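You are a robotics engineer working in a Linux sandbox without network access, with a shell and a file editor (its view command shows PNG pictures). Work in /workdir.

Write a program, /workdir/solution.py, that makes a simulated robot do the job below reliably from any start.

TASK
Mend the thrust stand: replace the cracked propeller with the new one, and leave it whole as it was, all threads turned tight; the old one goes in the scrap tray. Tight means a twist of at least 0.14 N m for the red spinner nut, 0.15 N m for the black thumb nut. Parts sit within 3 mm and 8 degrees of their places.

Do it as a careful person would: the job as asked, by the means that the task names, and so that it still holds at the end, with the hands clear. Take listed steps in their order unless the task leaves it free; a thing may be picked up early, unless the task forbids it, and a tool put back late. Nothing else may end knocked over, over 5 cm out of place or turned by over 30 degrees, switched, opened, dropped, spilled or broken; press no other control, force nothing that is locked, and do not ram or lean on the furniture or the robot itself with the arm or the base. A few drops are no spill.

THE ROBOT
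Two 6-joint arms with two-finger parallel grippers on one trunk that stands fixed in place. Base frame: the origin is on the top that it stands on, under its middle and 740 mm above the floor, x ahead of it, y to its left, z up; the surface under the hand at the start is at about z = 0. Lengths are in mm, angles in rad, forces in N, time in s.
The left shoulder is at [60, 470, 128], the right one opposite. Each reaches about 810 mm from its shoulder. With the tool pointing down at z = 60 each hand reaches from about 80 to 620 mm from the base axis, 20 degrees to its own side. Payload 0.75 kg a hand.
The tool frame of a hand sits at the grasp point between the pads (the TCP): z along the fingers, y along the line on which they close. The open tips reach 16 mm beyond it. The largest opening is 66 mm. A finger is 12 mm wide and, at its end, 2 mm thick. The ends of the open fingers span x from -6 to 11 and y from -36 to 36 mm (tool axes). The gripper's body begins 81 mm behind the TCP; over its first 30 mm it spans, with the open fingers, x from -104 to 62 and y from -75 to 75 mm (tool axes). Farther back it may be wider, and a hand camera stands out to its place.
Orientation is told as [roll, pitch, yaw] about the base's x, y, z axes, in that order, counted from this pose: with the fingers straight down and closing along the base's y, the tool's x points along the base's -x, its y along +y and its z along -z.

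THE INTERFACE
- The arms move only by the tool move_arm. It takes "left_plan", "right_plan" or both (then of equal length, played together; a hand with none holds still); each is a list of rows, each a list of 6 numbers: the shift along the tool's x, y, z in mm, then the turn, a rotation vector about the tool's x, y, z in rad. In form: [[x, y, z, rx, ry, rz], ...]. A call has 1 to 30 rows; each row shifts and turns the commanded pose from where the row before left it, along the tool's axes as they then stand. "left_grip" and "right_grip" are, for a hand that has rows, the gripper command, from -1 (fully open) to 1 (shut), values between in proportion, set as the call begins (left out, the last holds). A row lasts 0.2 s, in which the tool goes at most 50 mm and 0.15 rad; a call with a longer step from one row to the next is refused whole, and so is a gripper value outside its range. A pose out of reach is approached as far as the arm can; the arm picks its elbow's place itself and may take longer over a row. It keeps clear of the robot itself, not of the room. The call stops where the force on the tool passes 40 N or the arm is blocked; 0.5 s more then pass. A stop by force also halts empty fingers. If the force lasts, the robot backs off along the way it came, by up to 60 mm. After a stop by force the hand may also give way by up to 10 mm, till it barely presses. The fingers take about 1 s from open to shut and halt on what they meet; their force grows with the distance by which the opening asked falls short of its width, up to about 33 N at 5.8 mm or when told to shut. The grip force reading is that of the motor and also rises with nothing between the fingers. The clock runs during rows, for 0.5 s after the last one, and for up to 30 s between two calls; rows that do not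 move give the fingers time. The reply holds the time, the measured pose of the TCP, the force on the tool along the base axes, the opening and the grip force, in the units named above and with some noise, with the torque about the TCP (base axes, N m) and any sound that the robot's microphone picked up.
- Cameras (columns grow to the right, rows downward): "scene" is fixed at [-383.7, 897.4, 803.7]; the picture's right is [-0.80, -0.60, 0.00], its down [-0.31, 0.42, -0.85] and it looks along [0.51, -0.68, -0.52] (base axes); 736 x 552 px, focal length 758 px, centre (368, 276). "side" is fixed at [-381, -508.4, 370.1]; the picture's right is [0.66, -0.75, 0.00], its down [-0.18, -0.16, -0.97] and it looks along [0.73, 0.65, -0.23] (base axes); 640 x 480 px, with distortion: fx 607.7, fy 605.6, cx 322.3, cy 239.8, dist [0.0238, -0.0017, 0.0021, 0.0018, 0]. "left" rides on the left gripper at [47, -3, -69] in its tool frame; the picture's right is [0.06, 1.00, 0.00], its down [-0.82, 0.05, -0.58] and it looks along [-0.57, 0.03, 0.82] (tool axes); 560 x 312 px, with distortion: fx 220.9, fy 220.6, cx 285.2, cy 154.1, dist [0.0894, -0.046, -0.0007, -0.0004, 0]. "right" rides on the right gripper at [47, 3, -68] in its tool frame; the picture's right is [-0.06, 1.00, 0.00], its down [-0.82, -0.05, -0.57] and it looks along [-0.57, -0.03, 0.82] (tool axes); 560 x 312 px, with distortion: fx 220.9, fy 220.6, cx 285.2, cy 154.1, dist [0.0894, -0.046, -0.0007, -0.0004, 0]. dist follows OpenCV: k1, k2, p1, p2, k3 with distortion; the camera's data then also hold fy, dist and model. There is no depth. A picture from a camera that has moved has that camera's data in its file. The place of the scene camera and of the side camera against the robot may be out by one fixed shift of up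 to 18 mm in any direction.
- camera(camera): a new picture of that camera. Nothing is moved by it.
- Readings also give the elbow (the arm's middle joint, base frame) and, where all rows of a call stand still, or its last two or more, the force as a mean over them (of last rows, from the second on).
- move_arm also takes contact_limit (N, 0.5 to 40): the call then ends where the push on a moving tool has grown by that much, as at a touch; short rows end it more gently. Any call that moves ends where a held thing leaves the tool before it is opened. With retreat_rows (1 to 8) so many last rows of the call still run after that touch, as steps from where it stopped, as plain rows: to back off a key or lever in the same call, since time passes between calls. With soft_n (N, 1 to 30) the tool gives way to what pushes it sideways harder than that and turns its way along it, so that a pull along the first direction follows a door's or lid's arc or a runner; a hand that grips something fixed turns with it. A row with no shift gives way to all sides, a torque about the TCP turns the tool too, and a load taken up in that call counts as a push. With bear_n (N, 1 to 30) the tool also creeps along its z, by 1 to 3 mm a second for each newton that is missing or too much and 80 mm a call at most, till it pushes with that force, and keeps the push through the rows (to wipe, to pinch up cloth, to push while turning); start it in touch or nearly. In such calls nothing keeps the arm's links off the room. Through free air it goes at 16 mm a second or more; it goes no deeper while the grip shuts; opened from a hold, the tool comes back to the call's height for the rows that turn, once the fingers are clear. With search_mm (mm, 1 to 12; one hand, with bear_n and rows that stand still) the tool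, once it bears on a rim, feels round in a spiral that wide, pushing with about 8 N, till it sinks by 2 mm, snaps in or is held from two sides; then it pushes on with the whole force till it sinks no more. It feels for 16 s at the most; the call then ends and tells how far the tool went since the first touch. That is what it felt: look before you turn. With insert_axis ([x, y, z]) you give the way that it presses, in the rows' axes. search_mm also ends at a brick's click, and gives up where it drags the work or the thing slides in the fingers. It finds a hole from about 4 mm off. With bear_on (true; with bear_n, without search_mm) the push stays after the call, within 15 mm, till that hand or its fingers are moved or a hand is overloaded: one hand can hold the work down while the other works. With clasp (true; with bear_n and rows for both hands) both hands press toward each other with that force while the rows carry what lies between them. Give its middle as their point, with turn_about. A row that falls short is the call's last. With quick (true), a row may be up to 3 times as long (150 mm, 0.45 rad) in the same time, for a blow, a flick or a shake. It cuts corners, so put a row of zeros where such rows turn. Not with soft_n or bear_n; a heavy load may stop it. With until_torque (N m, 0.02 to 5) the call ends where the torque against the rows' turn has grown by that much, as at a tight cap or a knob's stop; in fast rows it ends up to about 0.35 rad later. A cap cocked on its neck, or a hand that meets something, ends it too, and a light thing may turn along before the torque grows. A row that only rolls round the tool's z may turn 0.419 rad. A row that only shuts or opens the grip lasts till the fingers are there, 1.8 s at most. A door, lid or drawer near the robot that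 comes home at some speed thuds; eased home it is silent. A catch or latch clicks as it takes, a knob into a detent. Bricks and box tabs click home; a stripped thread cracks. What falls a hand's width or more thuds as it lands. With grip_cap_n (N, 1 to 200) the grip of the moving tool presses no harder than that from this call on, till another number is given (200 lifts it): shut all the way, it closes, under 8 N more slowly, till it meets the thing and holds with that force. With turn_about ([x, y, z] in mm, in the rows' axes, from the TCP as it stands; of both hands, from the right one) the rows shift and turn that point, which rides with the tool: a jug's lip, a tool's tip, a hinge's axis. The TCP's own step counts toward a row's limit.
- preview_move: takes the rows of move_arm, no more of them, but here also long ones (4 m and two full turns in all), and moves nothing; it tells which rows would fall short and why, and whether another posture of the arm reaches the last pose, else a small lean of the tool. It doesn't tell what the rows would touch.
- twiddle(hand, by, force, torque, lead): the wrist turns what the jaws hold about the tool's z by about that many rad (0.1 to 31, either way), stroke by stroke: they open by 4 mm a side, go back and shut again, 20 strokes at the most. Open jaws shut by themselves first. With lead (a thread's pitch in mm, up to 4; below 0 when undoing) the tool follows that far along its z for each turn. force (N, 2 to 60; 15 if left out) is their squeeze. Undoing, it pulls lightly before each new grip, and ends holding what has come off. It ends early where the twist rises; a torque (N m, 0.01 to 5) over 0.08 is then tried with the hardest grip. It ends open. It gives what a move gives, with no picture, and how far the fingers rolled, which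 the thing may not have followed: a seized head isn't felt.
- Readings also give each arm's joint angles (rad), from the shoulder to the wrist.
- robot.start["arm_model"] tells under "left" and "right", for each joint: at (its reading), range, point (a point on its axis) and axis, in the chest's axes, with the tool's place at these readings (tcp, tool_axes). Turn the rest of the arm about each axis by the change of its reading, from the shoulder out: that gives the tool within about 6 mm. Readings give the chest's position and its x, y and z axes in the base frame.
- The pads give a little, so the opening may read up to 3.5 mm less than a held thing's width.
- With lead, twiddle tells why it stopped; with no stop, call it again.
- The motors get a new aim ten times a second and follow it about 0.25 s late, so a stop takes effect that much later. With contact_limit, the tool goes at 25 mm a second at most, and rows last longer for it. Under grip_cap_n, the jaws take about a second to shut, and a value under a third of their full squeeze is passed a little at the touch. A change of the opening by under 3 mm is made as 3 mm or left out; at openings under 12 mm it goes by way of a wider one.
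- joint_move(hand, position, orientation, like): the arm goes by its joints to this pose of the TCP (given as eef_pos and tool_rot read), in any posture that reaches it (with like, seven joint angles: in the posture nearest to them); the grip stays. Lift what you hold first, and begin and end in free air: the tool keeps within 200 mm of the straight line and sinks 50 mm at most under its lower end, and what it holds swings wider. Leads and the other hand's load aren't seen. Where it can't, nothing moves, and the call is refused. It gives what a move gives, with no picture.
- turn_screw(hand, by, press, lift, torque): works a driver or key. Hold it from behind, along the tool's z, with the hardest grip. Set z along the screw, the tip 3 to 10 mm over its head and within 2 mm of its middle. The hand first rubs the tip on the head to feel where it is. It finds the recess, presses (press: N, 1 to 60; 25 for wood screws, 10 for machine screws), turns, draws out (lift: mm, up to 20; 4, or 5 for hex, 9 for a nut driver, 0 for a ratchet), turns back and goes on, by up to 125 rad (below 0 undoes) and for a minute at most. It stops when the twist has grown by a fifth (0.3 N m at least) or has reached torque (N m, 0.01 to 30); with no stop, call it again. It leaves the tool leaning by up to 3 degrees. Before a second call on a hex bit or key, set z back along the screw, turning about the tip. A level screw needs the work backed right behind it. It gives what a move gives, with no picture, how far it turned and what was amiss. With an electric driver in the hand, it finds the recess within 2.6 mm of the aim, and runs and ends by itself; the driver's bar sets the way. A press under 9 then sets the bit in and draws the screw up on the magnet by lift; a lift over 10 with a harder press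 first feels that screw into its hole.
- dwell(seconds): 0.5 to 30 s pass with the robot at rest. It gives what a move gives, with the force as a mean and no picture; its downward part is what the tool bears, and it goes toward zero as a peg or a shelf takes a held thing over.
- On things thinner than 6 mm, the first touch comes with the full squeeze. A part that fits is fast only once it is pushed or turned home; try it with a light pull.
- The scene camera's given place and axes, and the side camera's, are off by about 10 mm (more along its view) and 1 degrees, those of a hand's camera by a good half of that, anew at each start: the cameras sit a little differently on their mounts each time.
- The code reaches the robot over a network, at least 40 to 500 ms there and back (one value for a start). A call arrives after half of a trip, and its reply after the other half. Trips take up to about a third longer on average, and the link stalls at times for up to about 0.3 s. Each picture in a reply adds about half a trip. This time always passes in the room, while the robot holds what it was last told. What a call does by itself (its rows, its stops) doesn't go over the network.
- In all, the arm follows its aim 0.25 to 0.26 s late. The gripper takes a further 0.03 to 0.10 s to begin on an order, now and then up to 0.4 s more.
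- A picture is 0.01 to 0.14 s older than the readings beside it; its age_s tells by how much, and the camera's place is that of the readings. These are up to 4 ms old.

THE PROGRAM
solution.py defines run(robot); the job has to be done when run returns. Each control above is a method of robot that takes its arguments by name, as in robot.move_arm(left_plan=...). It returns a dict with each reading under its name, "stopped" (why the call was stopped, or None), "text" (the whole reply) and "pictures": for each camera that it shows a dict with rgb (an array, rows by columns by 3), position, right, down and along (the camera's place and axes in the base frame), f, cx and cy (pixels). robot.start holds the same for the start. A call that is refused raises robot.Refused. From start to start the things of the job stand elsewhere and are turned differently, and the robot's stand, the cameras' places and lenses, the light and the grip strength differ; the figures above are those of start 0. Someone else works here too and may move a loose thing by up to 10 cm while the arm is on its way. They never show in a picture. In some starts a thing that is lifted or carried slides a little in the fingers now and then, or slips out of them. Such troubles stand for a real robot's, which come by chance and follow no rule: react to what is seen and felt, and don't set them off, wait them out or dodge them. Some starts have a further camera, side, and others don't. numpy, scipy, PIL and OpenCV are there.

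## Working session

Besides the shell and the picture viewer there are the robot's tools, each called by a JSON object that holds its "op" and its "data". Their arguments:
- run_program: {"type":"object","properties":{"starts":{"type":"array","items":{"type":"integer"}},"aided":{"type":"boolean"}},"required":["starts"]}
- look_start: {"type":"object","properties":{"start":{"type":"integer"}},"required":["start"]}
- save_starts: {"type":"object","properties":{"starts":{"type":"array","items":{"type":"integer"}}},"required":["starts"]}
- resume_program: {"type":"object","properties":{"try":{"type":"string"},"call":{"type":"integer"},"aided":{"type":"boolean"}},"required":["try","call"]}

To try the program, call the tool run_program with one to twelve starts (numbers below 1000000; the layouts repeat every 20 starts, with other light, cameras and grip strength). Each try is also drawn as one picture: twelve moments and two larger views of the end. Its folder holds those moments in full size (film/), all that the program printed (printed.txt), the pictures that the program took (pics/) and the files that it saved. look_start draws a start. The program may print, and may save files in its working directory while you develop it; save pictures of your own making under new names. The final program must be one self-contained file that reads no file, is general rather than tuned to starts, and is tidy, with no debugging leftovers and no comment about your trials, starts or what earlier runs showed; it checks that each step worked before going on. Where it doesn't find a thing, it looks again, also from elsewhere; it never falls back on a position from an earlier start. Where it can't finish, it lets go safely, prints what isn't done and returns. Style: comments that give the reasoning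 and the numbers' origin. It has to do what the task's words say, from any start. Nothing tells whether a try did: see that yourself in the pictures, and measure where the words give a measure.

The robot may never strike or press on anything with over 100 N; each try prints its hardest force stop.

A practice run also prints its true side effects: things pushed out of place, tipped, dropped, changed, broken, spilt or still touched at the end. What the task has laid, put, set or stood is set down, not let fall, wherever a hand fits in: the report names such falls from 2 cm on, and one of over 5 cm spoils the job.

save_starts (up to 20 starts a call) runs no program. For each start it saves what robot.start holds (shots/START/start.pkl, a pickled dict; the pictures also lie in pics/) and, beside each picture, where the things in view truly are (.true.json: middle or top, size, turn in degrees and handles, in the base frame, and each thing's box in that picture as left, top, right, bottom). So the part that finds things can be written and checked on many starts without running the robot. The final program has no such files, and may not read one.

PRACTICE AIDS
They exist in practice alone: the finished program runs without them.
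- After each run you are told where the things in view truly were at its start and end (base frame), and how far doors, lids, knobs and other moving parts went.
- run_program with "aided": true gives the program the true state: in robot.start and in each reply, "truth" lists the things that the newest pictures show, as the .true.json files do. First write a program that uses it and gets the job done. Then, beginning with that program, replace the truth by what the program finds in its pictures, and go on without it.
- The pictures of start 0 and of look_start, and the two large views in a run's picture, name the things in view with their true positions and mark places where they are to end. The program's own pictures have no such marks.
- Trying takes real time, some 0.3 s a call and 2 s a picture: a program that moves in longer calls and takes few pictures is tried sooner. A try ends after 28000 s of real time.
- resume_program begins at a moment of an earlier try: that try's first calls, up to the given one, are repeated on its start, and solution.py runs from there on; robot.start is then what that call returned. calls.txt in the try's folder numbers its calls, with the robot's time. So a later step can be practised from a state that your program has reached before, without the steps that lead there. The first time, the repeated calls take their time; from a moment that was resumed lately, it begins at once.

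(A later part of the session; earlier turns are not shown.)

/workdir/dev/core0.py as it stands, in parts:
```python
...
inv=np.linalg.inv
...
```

```bash
cd /workdir/dev; cat core0.py; echo ------; cat e4.py; echo -----; cat mk.py; cat mont.py
```

```text
import numpy as np, cv2, pickle, time
from scipy.spatial.transform import Rotation
np.set_printoptions(precision=2,suppress=True,linewidth=170)
inv=np.linalg.inv
norm=np.linalg.norm
DOWN=np.diag([-1.,1,-1])
def pose(p=(0,0,0),R=np.eye(3)):
    T=np.eye(4);T[:3,:3]=R;T[:3,3]=p;return T
def turn(v): return cv2.Rodrigues(np.array(v,float))[0]
def turn_of(R): return Rotation.from_matrix(R).as_rotvec()
def nudge(T,v): return pose(T[:3,3]+v[:3],turn(v[3:6])@T[:3,:3])
def gap(A,B): return np.r_[B[:3,3]-A[:3,3],turn_of(B[:3,:3]@A[:3,:3].T)]
def apply(T,P): return np.asarray(P,float)@T[:3,:3].T+T[:3,3]
def unit(v): return v/(norm(v,axis=-1,keepdims=True)+1e-12)
def down(p,yaw=0.): return pose(p,turn([0,0,yaw])@DOWN)
def show(T): return np.r_[T[:3,3],np.degrees(Rotation.from_matrix(T[:3,:3]@DOWN).as_euler('xyz'))]

def sample(img,uv):
    shape=uv.shape[:-1];u=uv.reshape(-1,2).astype(np.float32);n=len(u);k=n//4096+1
    u=np.vstack([u,np.zeros((k*4096-n,2),np.float32)]).reshape(k,4096,2)
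    o=cv2.remap(img,u,None,cv2.INTER_LINEAR,borderMode=cv2.BORDER_REPLICATE)
    return o.reshape(k*4096,-1)[:n].reshape(shape+img.shape[2:])
def find_edges(img,uv,n,reach):
    s=np.arange(-reach-1.5,reach+1.51,.5)
    q=uv[:,None]+n[:,None]*s[:,None];t=np.c_[-n[:,1],n[:,0]][:,None]
    pr=(sample(img,q)+sample(img,q+t)+sample(img,q-t))/3
    g=pr[:,4:]-pr[:,:-4];k=g[:,1:-1].argmax(1)+1;i=np.arange(len(uv))
    a,b,c=g[i,k-1],g[i,k],g[i,k+1]
    off=s[k+2]+.25*(a-c)/np.minimum(a-2*b+c,-1e-6)
    ok=(b>=a)&(b>=c)&(uv[:,0]>2)&(uv[:,0]<img.shape[1]-3)&(uv[:,1]>2)&(uv[:,1]<img.shape[0]-3)
    return np.where(ok,off,0),np.where(ok,b,0)
class View:
    def __init__(s,p):
        s.p=p;s.rgb=p['rgb'];u,_,v=np.linalg.svd(np.c_[p['right'],p['down'],p['along']]);s.told=pose(p['position'],u@v);s.T=s.told
        c=s.rgb.astype(np.float32);s.bright=c.max(2);s.yellow=np.clip((c[...,:2].min(2)-c[...,2])/(s.bright+30)*2,0,1)*(c[...,1]>.66*c[...,0])
    def project(s,P,T=None):
        p=s.p;T=s.T if T is None else T
        Q=(P-T[:3,3])@T[:3,:3];z=np.maximum(Q[...,2],1e-3);x=Q[...,0]/z;y=Q[...,1]/z
        k1,k2,p1,p2,k3=p.get('dist',np.zeros(5));r2=np.minimum(x*x+y*y,2.4);k=1+k1*r2+k2*r2*r2
        return np.stack([(x*k+2*p1*x*y+p2*(r2+2*x*x))*p['f']+p['cx'],(y*k+p1*(r2+2*y*y)+2*p2*x*y)*p.get('fy',p['f'])+p['cy']],-1)
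def solve(f,n,prior,scale):
    r=f(np.zeros(n));J=np.array([(f(e*1e-4)-r)/1e-4 for e in np.eye(n)]).T;v=np.zeros(n)
    for k in range(6):
        w=1/(1+((r+J@v)/scale)**2);v=-np.linalg.solve(J.T@(J*w[:,None])+np.diag(prior),J.T@(w*r))
    return v,r+J@v
FING=np.array([[[9.0,1.51,15.83],[19.6,25.64,-37.86]],[[-.51,-.06,15.93],[8.78,-.02,15.95]],[[-23.07,6.14,-44.65],[-.97,-.04,15.64]]])
def fpts(w):
    P=[];Tn=[]
    for sg in(1,-1):
        for (A,B),(a,b,n) in zip(FING,[(.03,.85,30),(.15,.85,8),(.03,.97,30)]):
            t=np.linspace(a,b,n)[:,None];P.append((A+t*(B-A)+[0,w/2,0])*[1,sg,1]);Tn.append((0*t+unit(B-A))*[1,sg,1]*sg)
    return np.vstack(P),np.vstack(Tn)
def match(view,img,T,P,Tn,reach,least):
    uv=view.project(P,T);t=unit(view.project(P+.1*Tn,T)-uv);n=np.c_[t[:,1],-t[:,0]]
    off,st=find_edges(img,uv,n,reach);ok=st>least
    return P[ok],(uv+n*off[:,None])[ok],n[ok]
def calib(V,X):
    for reach in(40,40,30,20,10,10,5,3,3):
        M=[match(v,np.sqrt(v.bright) if reach>3 else v.bright/20,X,*fpts(v.width),reach,1.2) for v in V]
        d,r=solve(lambda d:np.concatenate([((v.project(P,nudge(X,d))-q)*n).sum(1) for v,(P,q,n) in zip(V,M)]),6,np.array([.02]*3+[2e3]*3)*reach**2,reach/5)
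        X=nudge(X,d)
    return X,r
def guard_wires():
    P=[];Tn=[];prof=[(19,98.6),(43.4,90.2),(70.75,80.5),(98,71),(98,36.5)]
    for (r,z),n in zip(prof[1:]+[(98,53.7)],(6,8,10,10,10)):
        a=np.radians((22.5+45*(np.arange(8)[:,None]+np.linspace(.12,.88,n))).ravel())
        P.append(np.c_[r*np.cos(a),r*np.sin(a),z+0*a]);Tn.append(np.c_[-np.sin(a),np.cos(a),0*a])
    for a in np.radians(22.5+45*np.arange(8)):
        K=np.array([[r*np.cos(a),r*np.sin(a),z] for r,z in prof])
        for A,B in zip(K,K[1:]):
            t=np.linspace(.2,.8,6)[:,None];P.append(A+t*(B-A));Tn.append(0*t+unit(B-A))
    return np.vstack(P),np.vstack(Tn)
GW=guard_wires()
def fit_guard(view,T0,tries=8,spread=1):
    best=None;rng=np.random.default_rng(0)
    for k in range(tries):
        T=nudge(T0,rng.normal(size=6)*[4,4,2,.02,.02,.02]*spread*(k>0))
        for reach in(16,12,10,8,6,4,3,2,2):
            P,Tn=GW;o=1.53*unit(np.cross(Tn,P-T[:3,3]))
            P,q,n=match(view,view.yellow,T,np.vstack([P+o,P-o]),np.vstack([-Tn,Tn]),reach,.4)
            d,r=solve(lambda d:((view.project(P,nudge(T,d))-q)*n).sum(1),6,np.array([.02]*3+[2e2]*3)*reach**2,reach/4);T=nudge(T,d)
        sc=np.exp(-r*r).sum()
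        if best is None or sc>best[1]: best=(T,sc,np.median(abs(r)))
    return best

LOG=[]
DRAG=np.array([4.5,9,8.5,2.5,2.5,4.5])*1e-3
SAG=np.array([0,-4,0,0,0,0])*1e-3
class Arm:
    def __init__(s,robot,name,model):
        s.robot=robot;s.name=name;s.model=model[name];s.take(robot.start);s.cmd=s.read.copy();s.fixes=[]
    def take(s,r):
        n=s.name;s.r=r
        s.read=pose(r[n+'_eef_pos'],Rotation.from_euler('xyz',r[n+'_tool_rot']).as_matrix()@DOWN)
        s.q=np.array(r[n+'_joint angles']);s.width=r[n+'_gripper_width'];s.force=np.array(r[n+'_contact_force']);s.moment=np.array(r[n+'_moment'])
        return r
    def fk(s,q):
        m=s.model;T=pose((0,0,128));A=[];P=[]
        for j in(0,1,3,4,5,6):
            a=np.array(m['axis'][j]);p=np.array(m['point'][j]);A.append(T[:3,:3]@a);P.append(apply(T,p))
            T=T@pose(p,turn(a*(q[j]-m['at'][j])))@pose(-p)
        T=T@pose(m['tcp'],np.array(m['tool_axes']).T)
        return T,np.c_[np.cross(A,T[:3,3]-P),A].T
    def error(s,T):
        if not s.fixes: return np.zeros(6)
        key=lambda T:np.r_[T[:3,3],40*T[:3,0],200*T[:3,2]]
        K=np.array([key(f[0]) for f in s.fixes]);E=np.array([f[1] for f in s.fixes])
        def k(A,B):
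            d=((A[:,None]-B)**2).sum(2);return 9+9*np.exp(-d/2/300**2)+.3*np.exp(-d/2/60**2)
        return (k(key(T)[None],K)@np.linalg.solve(k(K,K)+.1*np.eye(len(K)),E))[0]
    @property
    def T(s): return nudge(s.read,s.error(s.read))
    def send(s,path,grip=None,**kw):
        rows=[];C=s.cmd
        for T in path:
            D=inv(C)@T;rows.append([float(x) for x in np.r_[D[:3,3],turn_of(D[:3,:3])]]);C=T
        a={s.name+'_plan':rows}
        if grip is not None: a[s.name+'_grip']=float(np.clip(1-grip/33,-1,1))
        r=s.take(s.robot.move_arm(**a,**kw));s.cmd=C
        ex=[l for l in r['text'].split('\n') if not l.startswith(('t:','left_','right_','chest','truth')) and 'joints allow' not in l]
        if ex or r['stopped']: print('   !!',ex,r['stopped'])
        return r
    def line(s,A,B,step,spin=.12):
        d=gap(A,B);n=int(max(norm(d[:3])/step,norm(d[3:])/spin))+1
        return [nudge(A,d*(i+1)/n) for i in range(n)]
    def aim(s,G):
        J=s.fk(s.q)[1];dq=np.linalg.solve(J,gap(s.read,G))
        return nudge(G,J@(SAG+DRAG*np.clip(dq/.0015,-1,1)))
    def go(s,T,step=25,grip=None,rest=1,**kw):
        G=s.aim(nudge(T,-s.error(T)))
        path=s.line(s.cmd,G,step)+[G]*rest
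        while path:
            r=s.send(path[:30],grip,**kw);path=path[30:]
        return r
    def settle(s,T,tol=.6,n=4):
        for i in range(n):
            e=gap(T,s.T);print('   s',e[:3].round(1),end='')
            if norm(e[:3]*[1,1,.6])<tol and norm(e[3:])<.012: print();return
            was=s.read;s.go(T,step=8);s.learn(was)
        e=gap(T,s.T);print('   settle end',e[:3],np.degrees(e[3:]))
    def learn(s,was):
        J=s.fk(s.q)[1];dq=np.linalg.solve(J,gap(was,s.read));lag=np.linalg.solve(J,gap(s.read,s.cmd))-SAG
        want=np.where(abs(dq)>.0025,DRAG*np.sign(dq),np.clip(lag,-DRAG,DRAG))
        s.cmd=nudge(s.cmd,-.6*J@(lag-want))
    def slack(s): return nudge(s.read,s.fk(s.q)[1]@SAG)
    def rolls(s,C,by,dz=0,rate=.41,to=None):
        n=int(abs(by)/rate)+1;d=np.r_[0,0,dz,0,0,0] if to is None else gap(C,to)
        return [nudge(C,d*k)@pose(R=turn([0,0,by*k])) for k in np.arange(1,n+1)/n]
    def room(s):
        T,J=s.fk(s.q);q=s.q[6]*np.sign(J[3:,5]@T[:3,2]);return -2.95-q,2.95-q
    def resync(s):
        n=s.name;T=s.read
        s.take(s.robot.joint_move(hand=n,position=s.r[n+'_eef_pos'],orientation=s.r[n+'_tool_rot'],like=s.r[n+'_joint angles']));s.cmd=T
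    def grip(s,w,**kw): return s.send([s.cmd],w,**kw)
    def look(s,tag=''):
        r=s.robot.camera(camera=s.name);v=View(r['pictures'][s.name]);v.width=s.width;v.truth=r.get('truth')
        if hasattr(s,'mount'):
            v.read=v.told@inv(s.told_mount);v.T=nudge(v.read,s.error(v.read))@s.mount
            LOG.append(dict(tag=tag,h=s.name,p=v.p,T=v.T,w=s.width,mount=s.mount,truth=v.truth,read=v.read))
        return v
    def fix(s,v,T):
        s.fixes.append((v.read,gap(v.read,T@inv(s.mount))));LOG[-1]['T']=T;v.T=T
    def st(s,tag=''): print(tag,s.name,'t',s.r['t'],show(s.T),'w',s.width,s.r[s.name+'_gripper_force'],'F',s.force,s.moment)
    def twiddle(s,**kw):
        r=s.take(s.robot.twiddle(hand=s.name,**kw))
        print('twiddle',kw,[l for l in r['text'].split('\n') if not l.startswith(('t:','left_','right_','chest','truth'))],r['stopped']);s.st()
def tr(v,*names):
    for t in v.truth or []:
        if any(n in t['name'] for n in names) and 'centre' in t: print('     truth',t['name'],t['centre'],t['yaw'],t['tilt'],t['foot_top_z'])
def setup(robot):
    A={h:Arm(robot,h,robot.start['arm_model']) for h in('left','right')}
    for a,sg in((A['left'],1),(A['right'],-1)):
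        X=inv(a.read)@View(robot.start['pictures'][a.name]).told
        a.go(down([180,sg*260,240]));V=[]
        a.go(pose([170,sg*260,180],turn([0,.4,0])@DOWN))
        for w in(66,40,18):
            a.grip(w);V.append(a.look())
        a.told_mount=X;a.mount,r=calib(V,X);print(a.name,'mount',gap(X,a.mount),len(r),np.median(abs(r)))
        a.go(down([200,sg*280,200]),grip=40)
    return A['left'],A['right']
def gfix(a,S,tries=6):
    v=a.look('guard');T,sc,md=fit_guard(v,inv(S)@v.T,tries);d=gap(v.T@inv(a.mount),S@T@inv(a.mount));a.fix(v,S@T)
    print('fix',a.name,d[:3],np.degrees(d[3:]),round(sc),round(md,2));return v
def dump(*arms):
    pickle.dump((LOG,{a.name:{k:getattr(a,k) for k in('model','fixes','mount','told_mount','cmd')} for a in arms}),open('log.pkl','wb'))
def restore(robot):
    out=[]
    for h in('left','right'):
        a=Arm(robot,h,{h:STATE[h]['model']});a.__dict__.update(STATE[h]);out.append(a)
    return out
def unroll(a):
    # roll back to yaw 0 within the joint's range
    sg=np.sign(a.fk(a.q)[1][5,5]);d=-(a.q[6]-a.q[0])*sg
    n=int(abs(d)/.35)+1;a.send([nudge(a.cmd,[0,0,0,*(a.cmd[:3,2]*-d*(i+1)/n)]) for i in range(n)])
def lift(a,z,step=6):
    T=a.T;T[2,3]=z;a.go(T,step=step);a.st('lift')
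------
def yaw_of(T): return np.arctan2(-T[1,0],-T[0,0])
def stroke(a,p,sg,by=9,w=36,lead=1):
    t0=time.time();lo,hi=a.room();back=hi if sg<0 else lo
    a.send([a.cmd]*2+a.rolls(a.cmd,back),w)
    a.settle(down(p,yaw_of(a.T)),tol=1.2,n=2)
    C=a.slack();by=sg*min(by,5.85)
    a.send([C]*3+a.rolls(C,by,-by*lead/6.283),0);a.st('stroke %.0f'%(time.time()-t0));return by
def undo(a,p,name,w):
    tot=0
    for k in range(14):
        tot-=stroke(a,p+[0,0,min(tot/6.283,8)],-1,w=w);tr(a.look('undo'),name)
        if tot>(35 if name=='thumb' else 20):
            z=a.read[2,3];C=a.cmd;a.send(a.line(C,nudge(C,[0,0,18,0,0,0]),5));a.st('pull')
            if a.read[2,3]-z>6: break
            a.send(a.line(a.cmd,C,6))
    a.go(down(p+[0,0,35],yaw_of(a.T)),step=6);a.st('up');tr(a.look('held'),name)
    a.send(a.rolls(a.cmd,2.9));
def run(robot):
    S=pose([315,0,0]);L,R=setup(robot)
    at=lambda x,y,z,yaw=0:down(apply(S,[x,y,z]),yaw)
    try:
      for a,sg,spot in((R,-1,(400,-200)),(L,1,(190,100))):
        a.go(at(-40,sg*90,170));gfix(a,S)
        a.go(at(0,sg*112,125));gfix(a,S,2);a.settle(at(0,sg*112,118))
        a.go(at(0,sg*112,96),step=8);a.settle(at(0,sg*112,96));v=gfix(a,S,1);a.st()
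        a.send([a.slack()]*4,0);a.st('gripped')
        if a is R:
          for d in [-.04]*3+[-.1]*5+[.1]*9+[.1]*3:
            a.send(a.rolls(a.cmd,d));print(d,round(np.degrees(yaw_of(a.T)),1),a.moment,[t['yaw'] for t in a.r['truth'] if 'thumb' in t['name']])
        undo(a,apply(S,[0,sg*112,96]),'thumb',36)
        a.go(at(-30,sg*130,130));gfix(a,S,1)
        a.go(down([*spot,130]));a.go(down([*spot,40]));a.settle(down([*spot,32]),n=2);tr(a.look('held'),'thumb');a.go(down([*spot,20]),step=4);a.st();tr(a.look('held'),'thumb');a.send([a.slack()]*3,40);lift(a,60);tr(a.look('parked'),'thumb');lift(a,160,25)
        a.go(at(-10,sg*112,130),grip=66);a.go(at(-10,sg*112,110));gfix(a,S,1);lift(a,150,20)
        a.go(down([200,sg*280,160]))
      a=R
      a.go(at(0,0,160),grip=44);gfix(a,S,2);a.settle(at(0,0,145),n=2);a.go(at(0,0,120),step=8);a.settle(at(0,0,120),n=2);gfix(a,S,1)
      a.send([a.slack()]*4,0);a.st();tr(a.look('heldguard'),'guard');lift(a,140,4);tr(a.look('heldguard'),'guard');lift(a,195,10);tr(a.look('heldguard'),'guard')
      a.go(down([110,-210,195]),step=20);a.go(down([110,-210,110]));a.go(down([110,-210,84]),step=5);a.st();a.send([a.slack()]*3,44);lift(a,150,15);tr(a.look('parkedguard'),'guard')
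      a.go(at(-60,-30,160),grip=66);a.look('bare')
      a.go(at(0,0,160));a.look('bare');a.go(at(0,0,125),grip=40);a.settle(at(0,0,120),n=2);a.look('bare')
      a.go(at(0,0,89),step=8);a.settle(at(0,0,89),n=3);a.look('bare')
      undo(a,apply(S,[0,0,89]),'spinner',38)
      a.go(at(0,0,130));a.look('bare');a.go(at(-30,0,130));a.look('bare')
      spot=(400,-270)
      a.go(down([*spot,130]));a.go(down([*spot,40]));a.settle(down([*spot,32]),n=2);tr(a.look('held'),'spinner');a.go(down([*spot,19]),step=4);a.st();a.send([a.slack()]*3,40);lift(a,60);tr(a.look('parked'),'spinner');lift(a,150,25)
      a.go(at(-50,0,150),grip=66);a.look('bare');a.go(at(-50,0,100));a.look('bare');a.go(at(0,0,120),grip=36);a.settle(at(0,0,110),n=2);a.look('bare')
    finally: dump(L,R)
-----
import sys,pickle,base64
src=open(sys.argv[1]).read()+open(sys.argv[2]).read()
if len(sys.argv)>3:
    st=pickle.load(open(f'../runs/{sys.argv[3]}/log.pkl','rb'))[1]
    src+="\nimport base64\nSTATE=pickle.loads(base64.b64decode(%r))\n"%base64.b64encode(pickle.dumps(st))
open('../solution.py','w').write(src)
import sys
from PIL import Image, ImageDraw
def mont(files,out,cols=3,scale=1):
    ims=[Image.open(f).convert('RGB') for f in files]
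    w,h=ims[0].size; w=int(w*scale);h=int(h*scale)
    im=Image.new('RGB',(w*cols,h*((len(ims)+cols-1)//cols)))
    for j,i in enumerate(ims):
        i=i.resize((w,h),Image.LANCZOS); ImageDraw.Draw(i).text((3,3),files[j].split('/')[-1],fill=(0,255,0))
        im.paste(i,((j%cols)*w,(j//cols)*h))
    im.save(out)
if __name__=='__main__':
    mont(sys.argv[3:],'/tmp/m.png',int(sys.argv[1]),float(sys.argv[2]))
```

```bash
cd /workdir/dev; ls ../runs/009_start24 ../runs/009_start24/pics; tail -5 ../runs/009_start24/calls.txt | cut -c1-200; python3 -c "
import pickle,numpy as np
L=pickle.load(open('../runs/009_start24/log.pkl','rb'))[0]
for i,l in enumerate(L): print(i,l['tag'],l['h'],(l['T']@np.linalg.inv(l['mount']))[:3,3].round(),l['w'])
"
```

```text
../runs/009_start24:
calls.txt
film
film.png
log.pkl
pics
printed.txt
solution.py

../runs/009_start24/pics:
000_left.json
000_left.png
000_right.json
000_right.png
000_scene.json
000_scene.png
000_side.json
000_side.png
004_left.json
004_left.png
007_left.json
007_left.png
009_left.json
009_left.png
015_right.json
015_right.png
017_right.json
017_right.png
019_right.json
019_right.png
023_right.json
023_right.png
025_right.json
025_right.png
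031_right.json
031_right.png
059_right.json
059_right.png
063_right.json
063_right.png
069_right.json
069_right.png
073_right.json
073_right.png
078_right.json
078_right.png
084_right.json
084_right.png
091_right.json
091_right.png
095_right.json
095_right.png
099_right.json
099_right.png
104_right.json
104_right.png
107_right.json
107_right.png
110_right.json
110_right.png
115_right.json
115_right.png
120_left.json
120_left.png
122_left.json
122_left.png
131_left.json
131_left.png
136_left.json
136_left.png
141_left.json
141_left.png
144_left.json
144_left.png
150_left.json
150_left.png
155_left.json
155_left.png
159_left.json
159_left.png
165_left.json
165_left.png
168_left.json
168_left.png
171_left.json
171_left.png
177_left.json
177_left.png
179_left.json
179_left.png
182_left.json
182_left.png
186_left.json
186_left.png
191_right.json
191_right.png
197_right.json
197_right.png
200_right.json
200_right.png
202_right.json
202_right.png
204_right.json
204_right.png
211_right.json
211_right.png
213_right.json
213_right.png
215_right.json
215_right.png
219_right.json
219_right.png
224_right.json
224_right.png
229_right.json
229_right.png
232_right.json
232_right.png
238_right.json
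238_right.png
241_right.json
241_right.png
247_right.json
247_right.png
253_right.json
253_right.png
259_right.json
259_right.png
263_right.json
263_right.png
266_right.json
266_right.png
268_right.json
268_right.png
273_right.json
273_right.png
278_right.json
278_right.png
281_right.json
281_right.png
283_right.json
283_right.png
287_right.json
287_right.png
245 384.3 s camera
246 385.7 s move_arm
247 386.7 s move_arm
248 387.7 s move_arm
249 387.8 s camera
0 guard right [276. -92. 176.] 40.0
1 guard right [ 316. -110.  125.] 40.0
2 guard right [ 315. -112.   96.] 40.0
3 undo right [ 315. -113.   97.] 22.8
4 undo right [ 315. -113.   98.] 21.2
5 undo right [ 314. -114.   99.] 22.8
6 undo right [ 314. -113.  101.] 21.6
7 undo right [ 315. -112.  100.] 21.4
8 undo right [ 315. -112.  102.] 22.4
9 undo right [ 314. -112.  104.] 22.8
10 held right [ 314. -111.  132.] 22.8
11 guard right [ 285. -129.  132.] 22.8
12 held right [ 400. -200.   32.] 22.8
13 held right [ 400. -200.   23.] 22.8
14 parked right [ 402. -198.   60.] 39.8
15 guard right [ 304. -110.  111.] 65.6
16 guard left [274.  88. 174.] 40.0
17 guard left [318. 111. 124.] 40.0
18 guard left [315. 112.  96.] 40.0
19 undo left [315. 110.  97.] 22.8
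20 undo left [315. 110.  97.] 21.2
21 undo left [315. 111.  99.] 22.8
22 undo left [316. 109. 102.] 21.6
23 undo left [316. 110. 101.] 22.1
24 undo left [315. 110. 102.] 22.3
25 undo left [315. 110. 104.] 22.8
26 held left [314. 110. 132.] 22.8
27 guard left [284. 131. 130.] 22.8
28 held left [189. 101.  32.] 22.8
29 held left [191.  98.  23.] 22.8
30 parked left [192.  96.  61.] 39.8
31 guard left [306. 111. 109.] 65.8
32 guard right [318.   3. 161.] 43.7
33 guard right [315.   1. 118.] 43.7
34 heldguard right [315.   1. 119.] 25.2
35 heldguard right [315.   1. 143.] 25.2
36 heldguard right [314.   0. 197.] 25.2
37 parkedguard right [ 112. -212.  153.] 44.0
38 bare right [252. -29. 165.] 66.0
39 bare right [313.   2. 163.] 66.0
40 bare right [314.   0. 118.] 40.0
41 bare right [316.   0.  91.] 40.0
42 undo right [313.  -1.  90.] 23.1
43 undo right [314.  -0.  92.] 24.7
44 undo right [314.  -0.  89.] 23.8
45 undo right [315.   1.  91.] 24.0
46 undo right [313.  -1.  93.] 24.8
47 undo right [313.  -1.  93.] 23.0
48 undo right [314.  -1.  96.] 24.8
49 held right [314.   1. 124.] 24.8
50 bare right [314.  -2. 130.] 24.8
51 bare right [285.   1. 129.] 24.8
52 held right [ 401. -269.   33.] 24.8
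53 parked right [ 401. -266.   59.] 39.8
54 bare right [267.  -1. 149.] 65.8
55 bare right [266.  -1. 107.] 65.8
56 bare right [316.   0. 109.] 35.9
```

```bash
cd /workdir/dev; P=../runs/009_start24/pics; python3 mont.py 2 1.7 $P/213_right.png $P/215_right.png $P/219_right.png $P/224_right.png $P/263_right.png $P/266_right.png; cp /tmp/m.png /tmp/m1.png;  python3 mont.py 2 1.7 $P/268_right.png $P/273_right.png $P/278_right.png $P/281_right.png $P/283_right.png $P/287_right.png; cp /tmp/m.png /tmp/m2.png; python3 mont.py 2 1.7 $P/095_right.png $P/099_right.png $P/104_right.png $P/110_right.png $P/115_right.png $P/202_right.png $P/204_right.png $P/211_right.png
```

```text
(no output)
```

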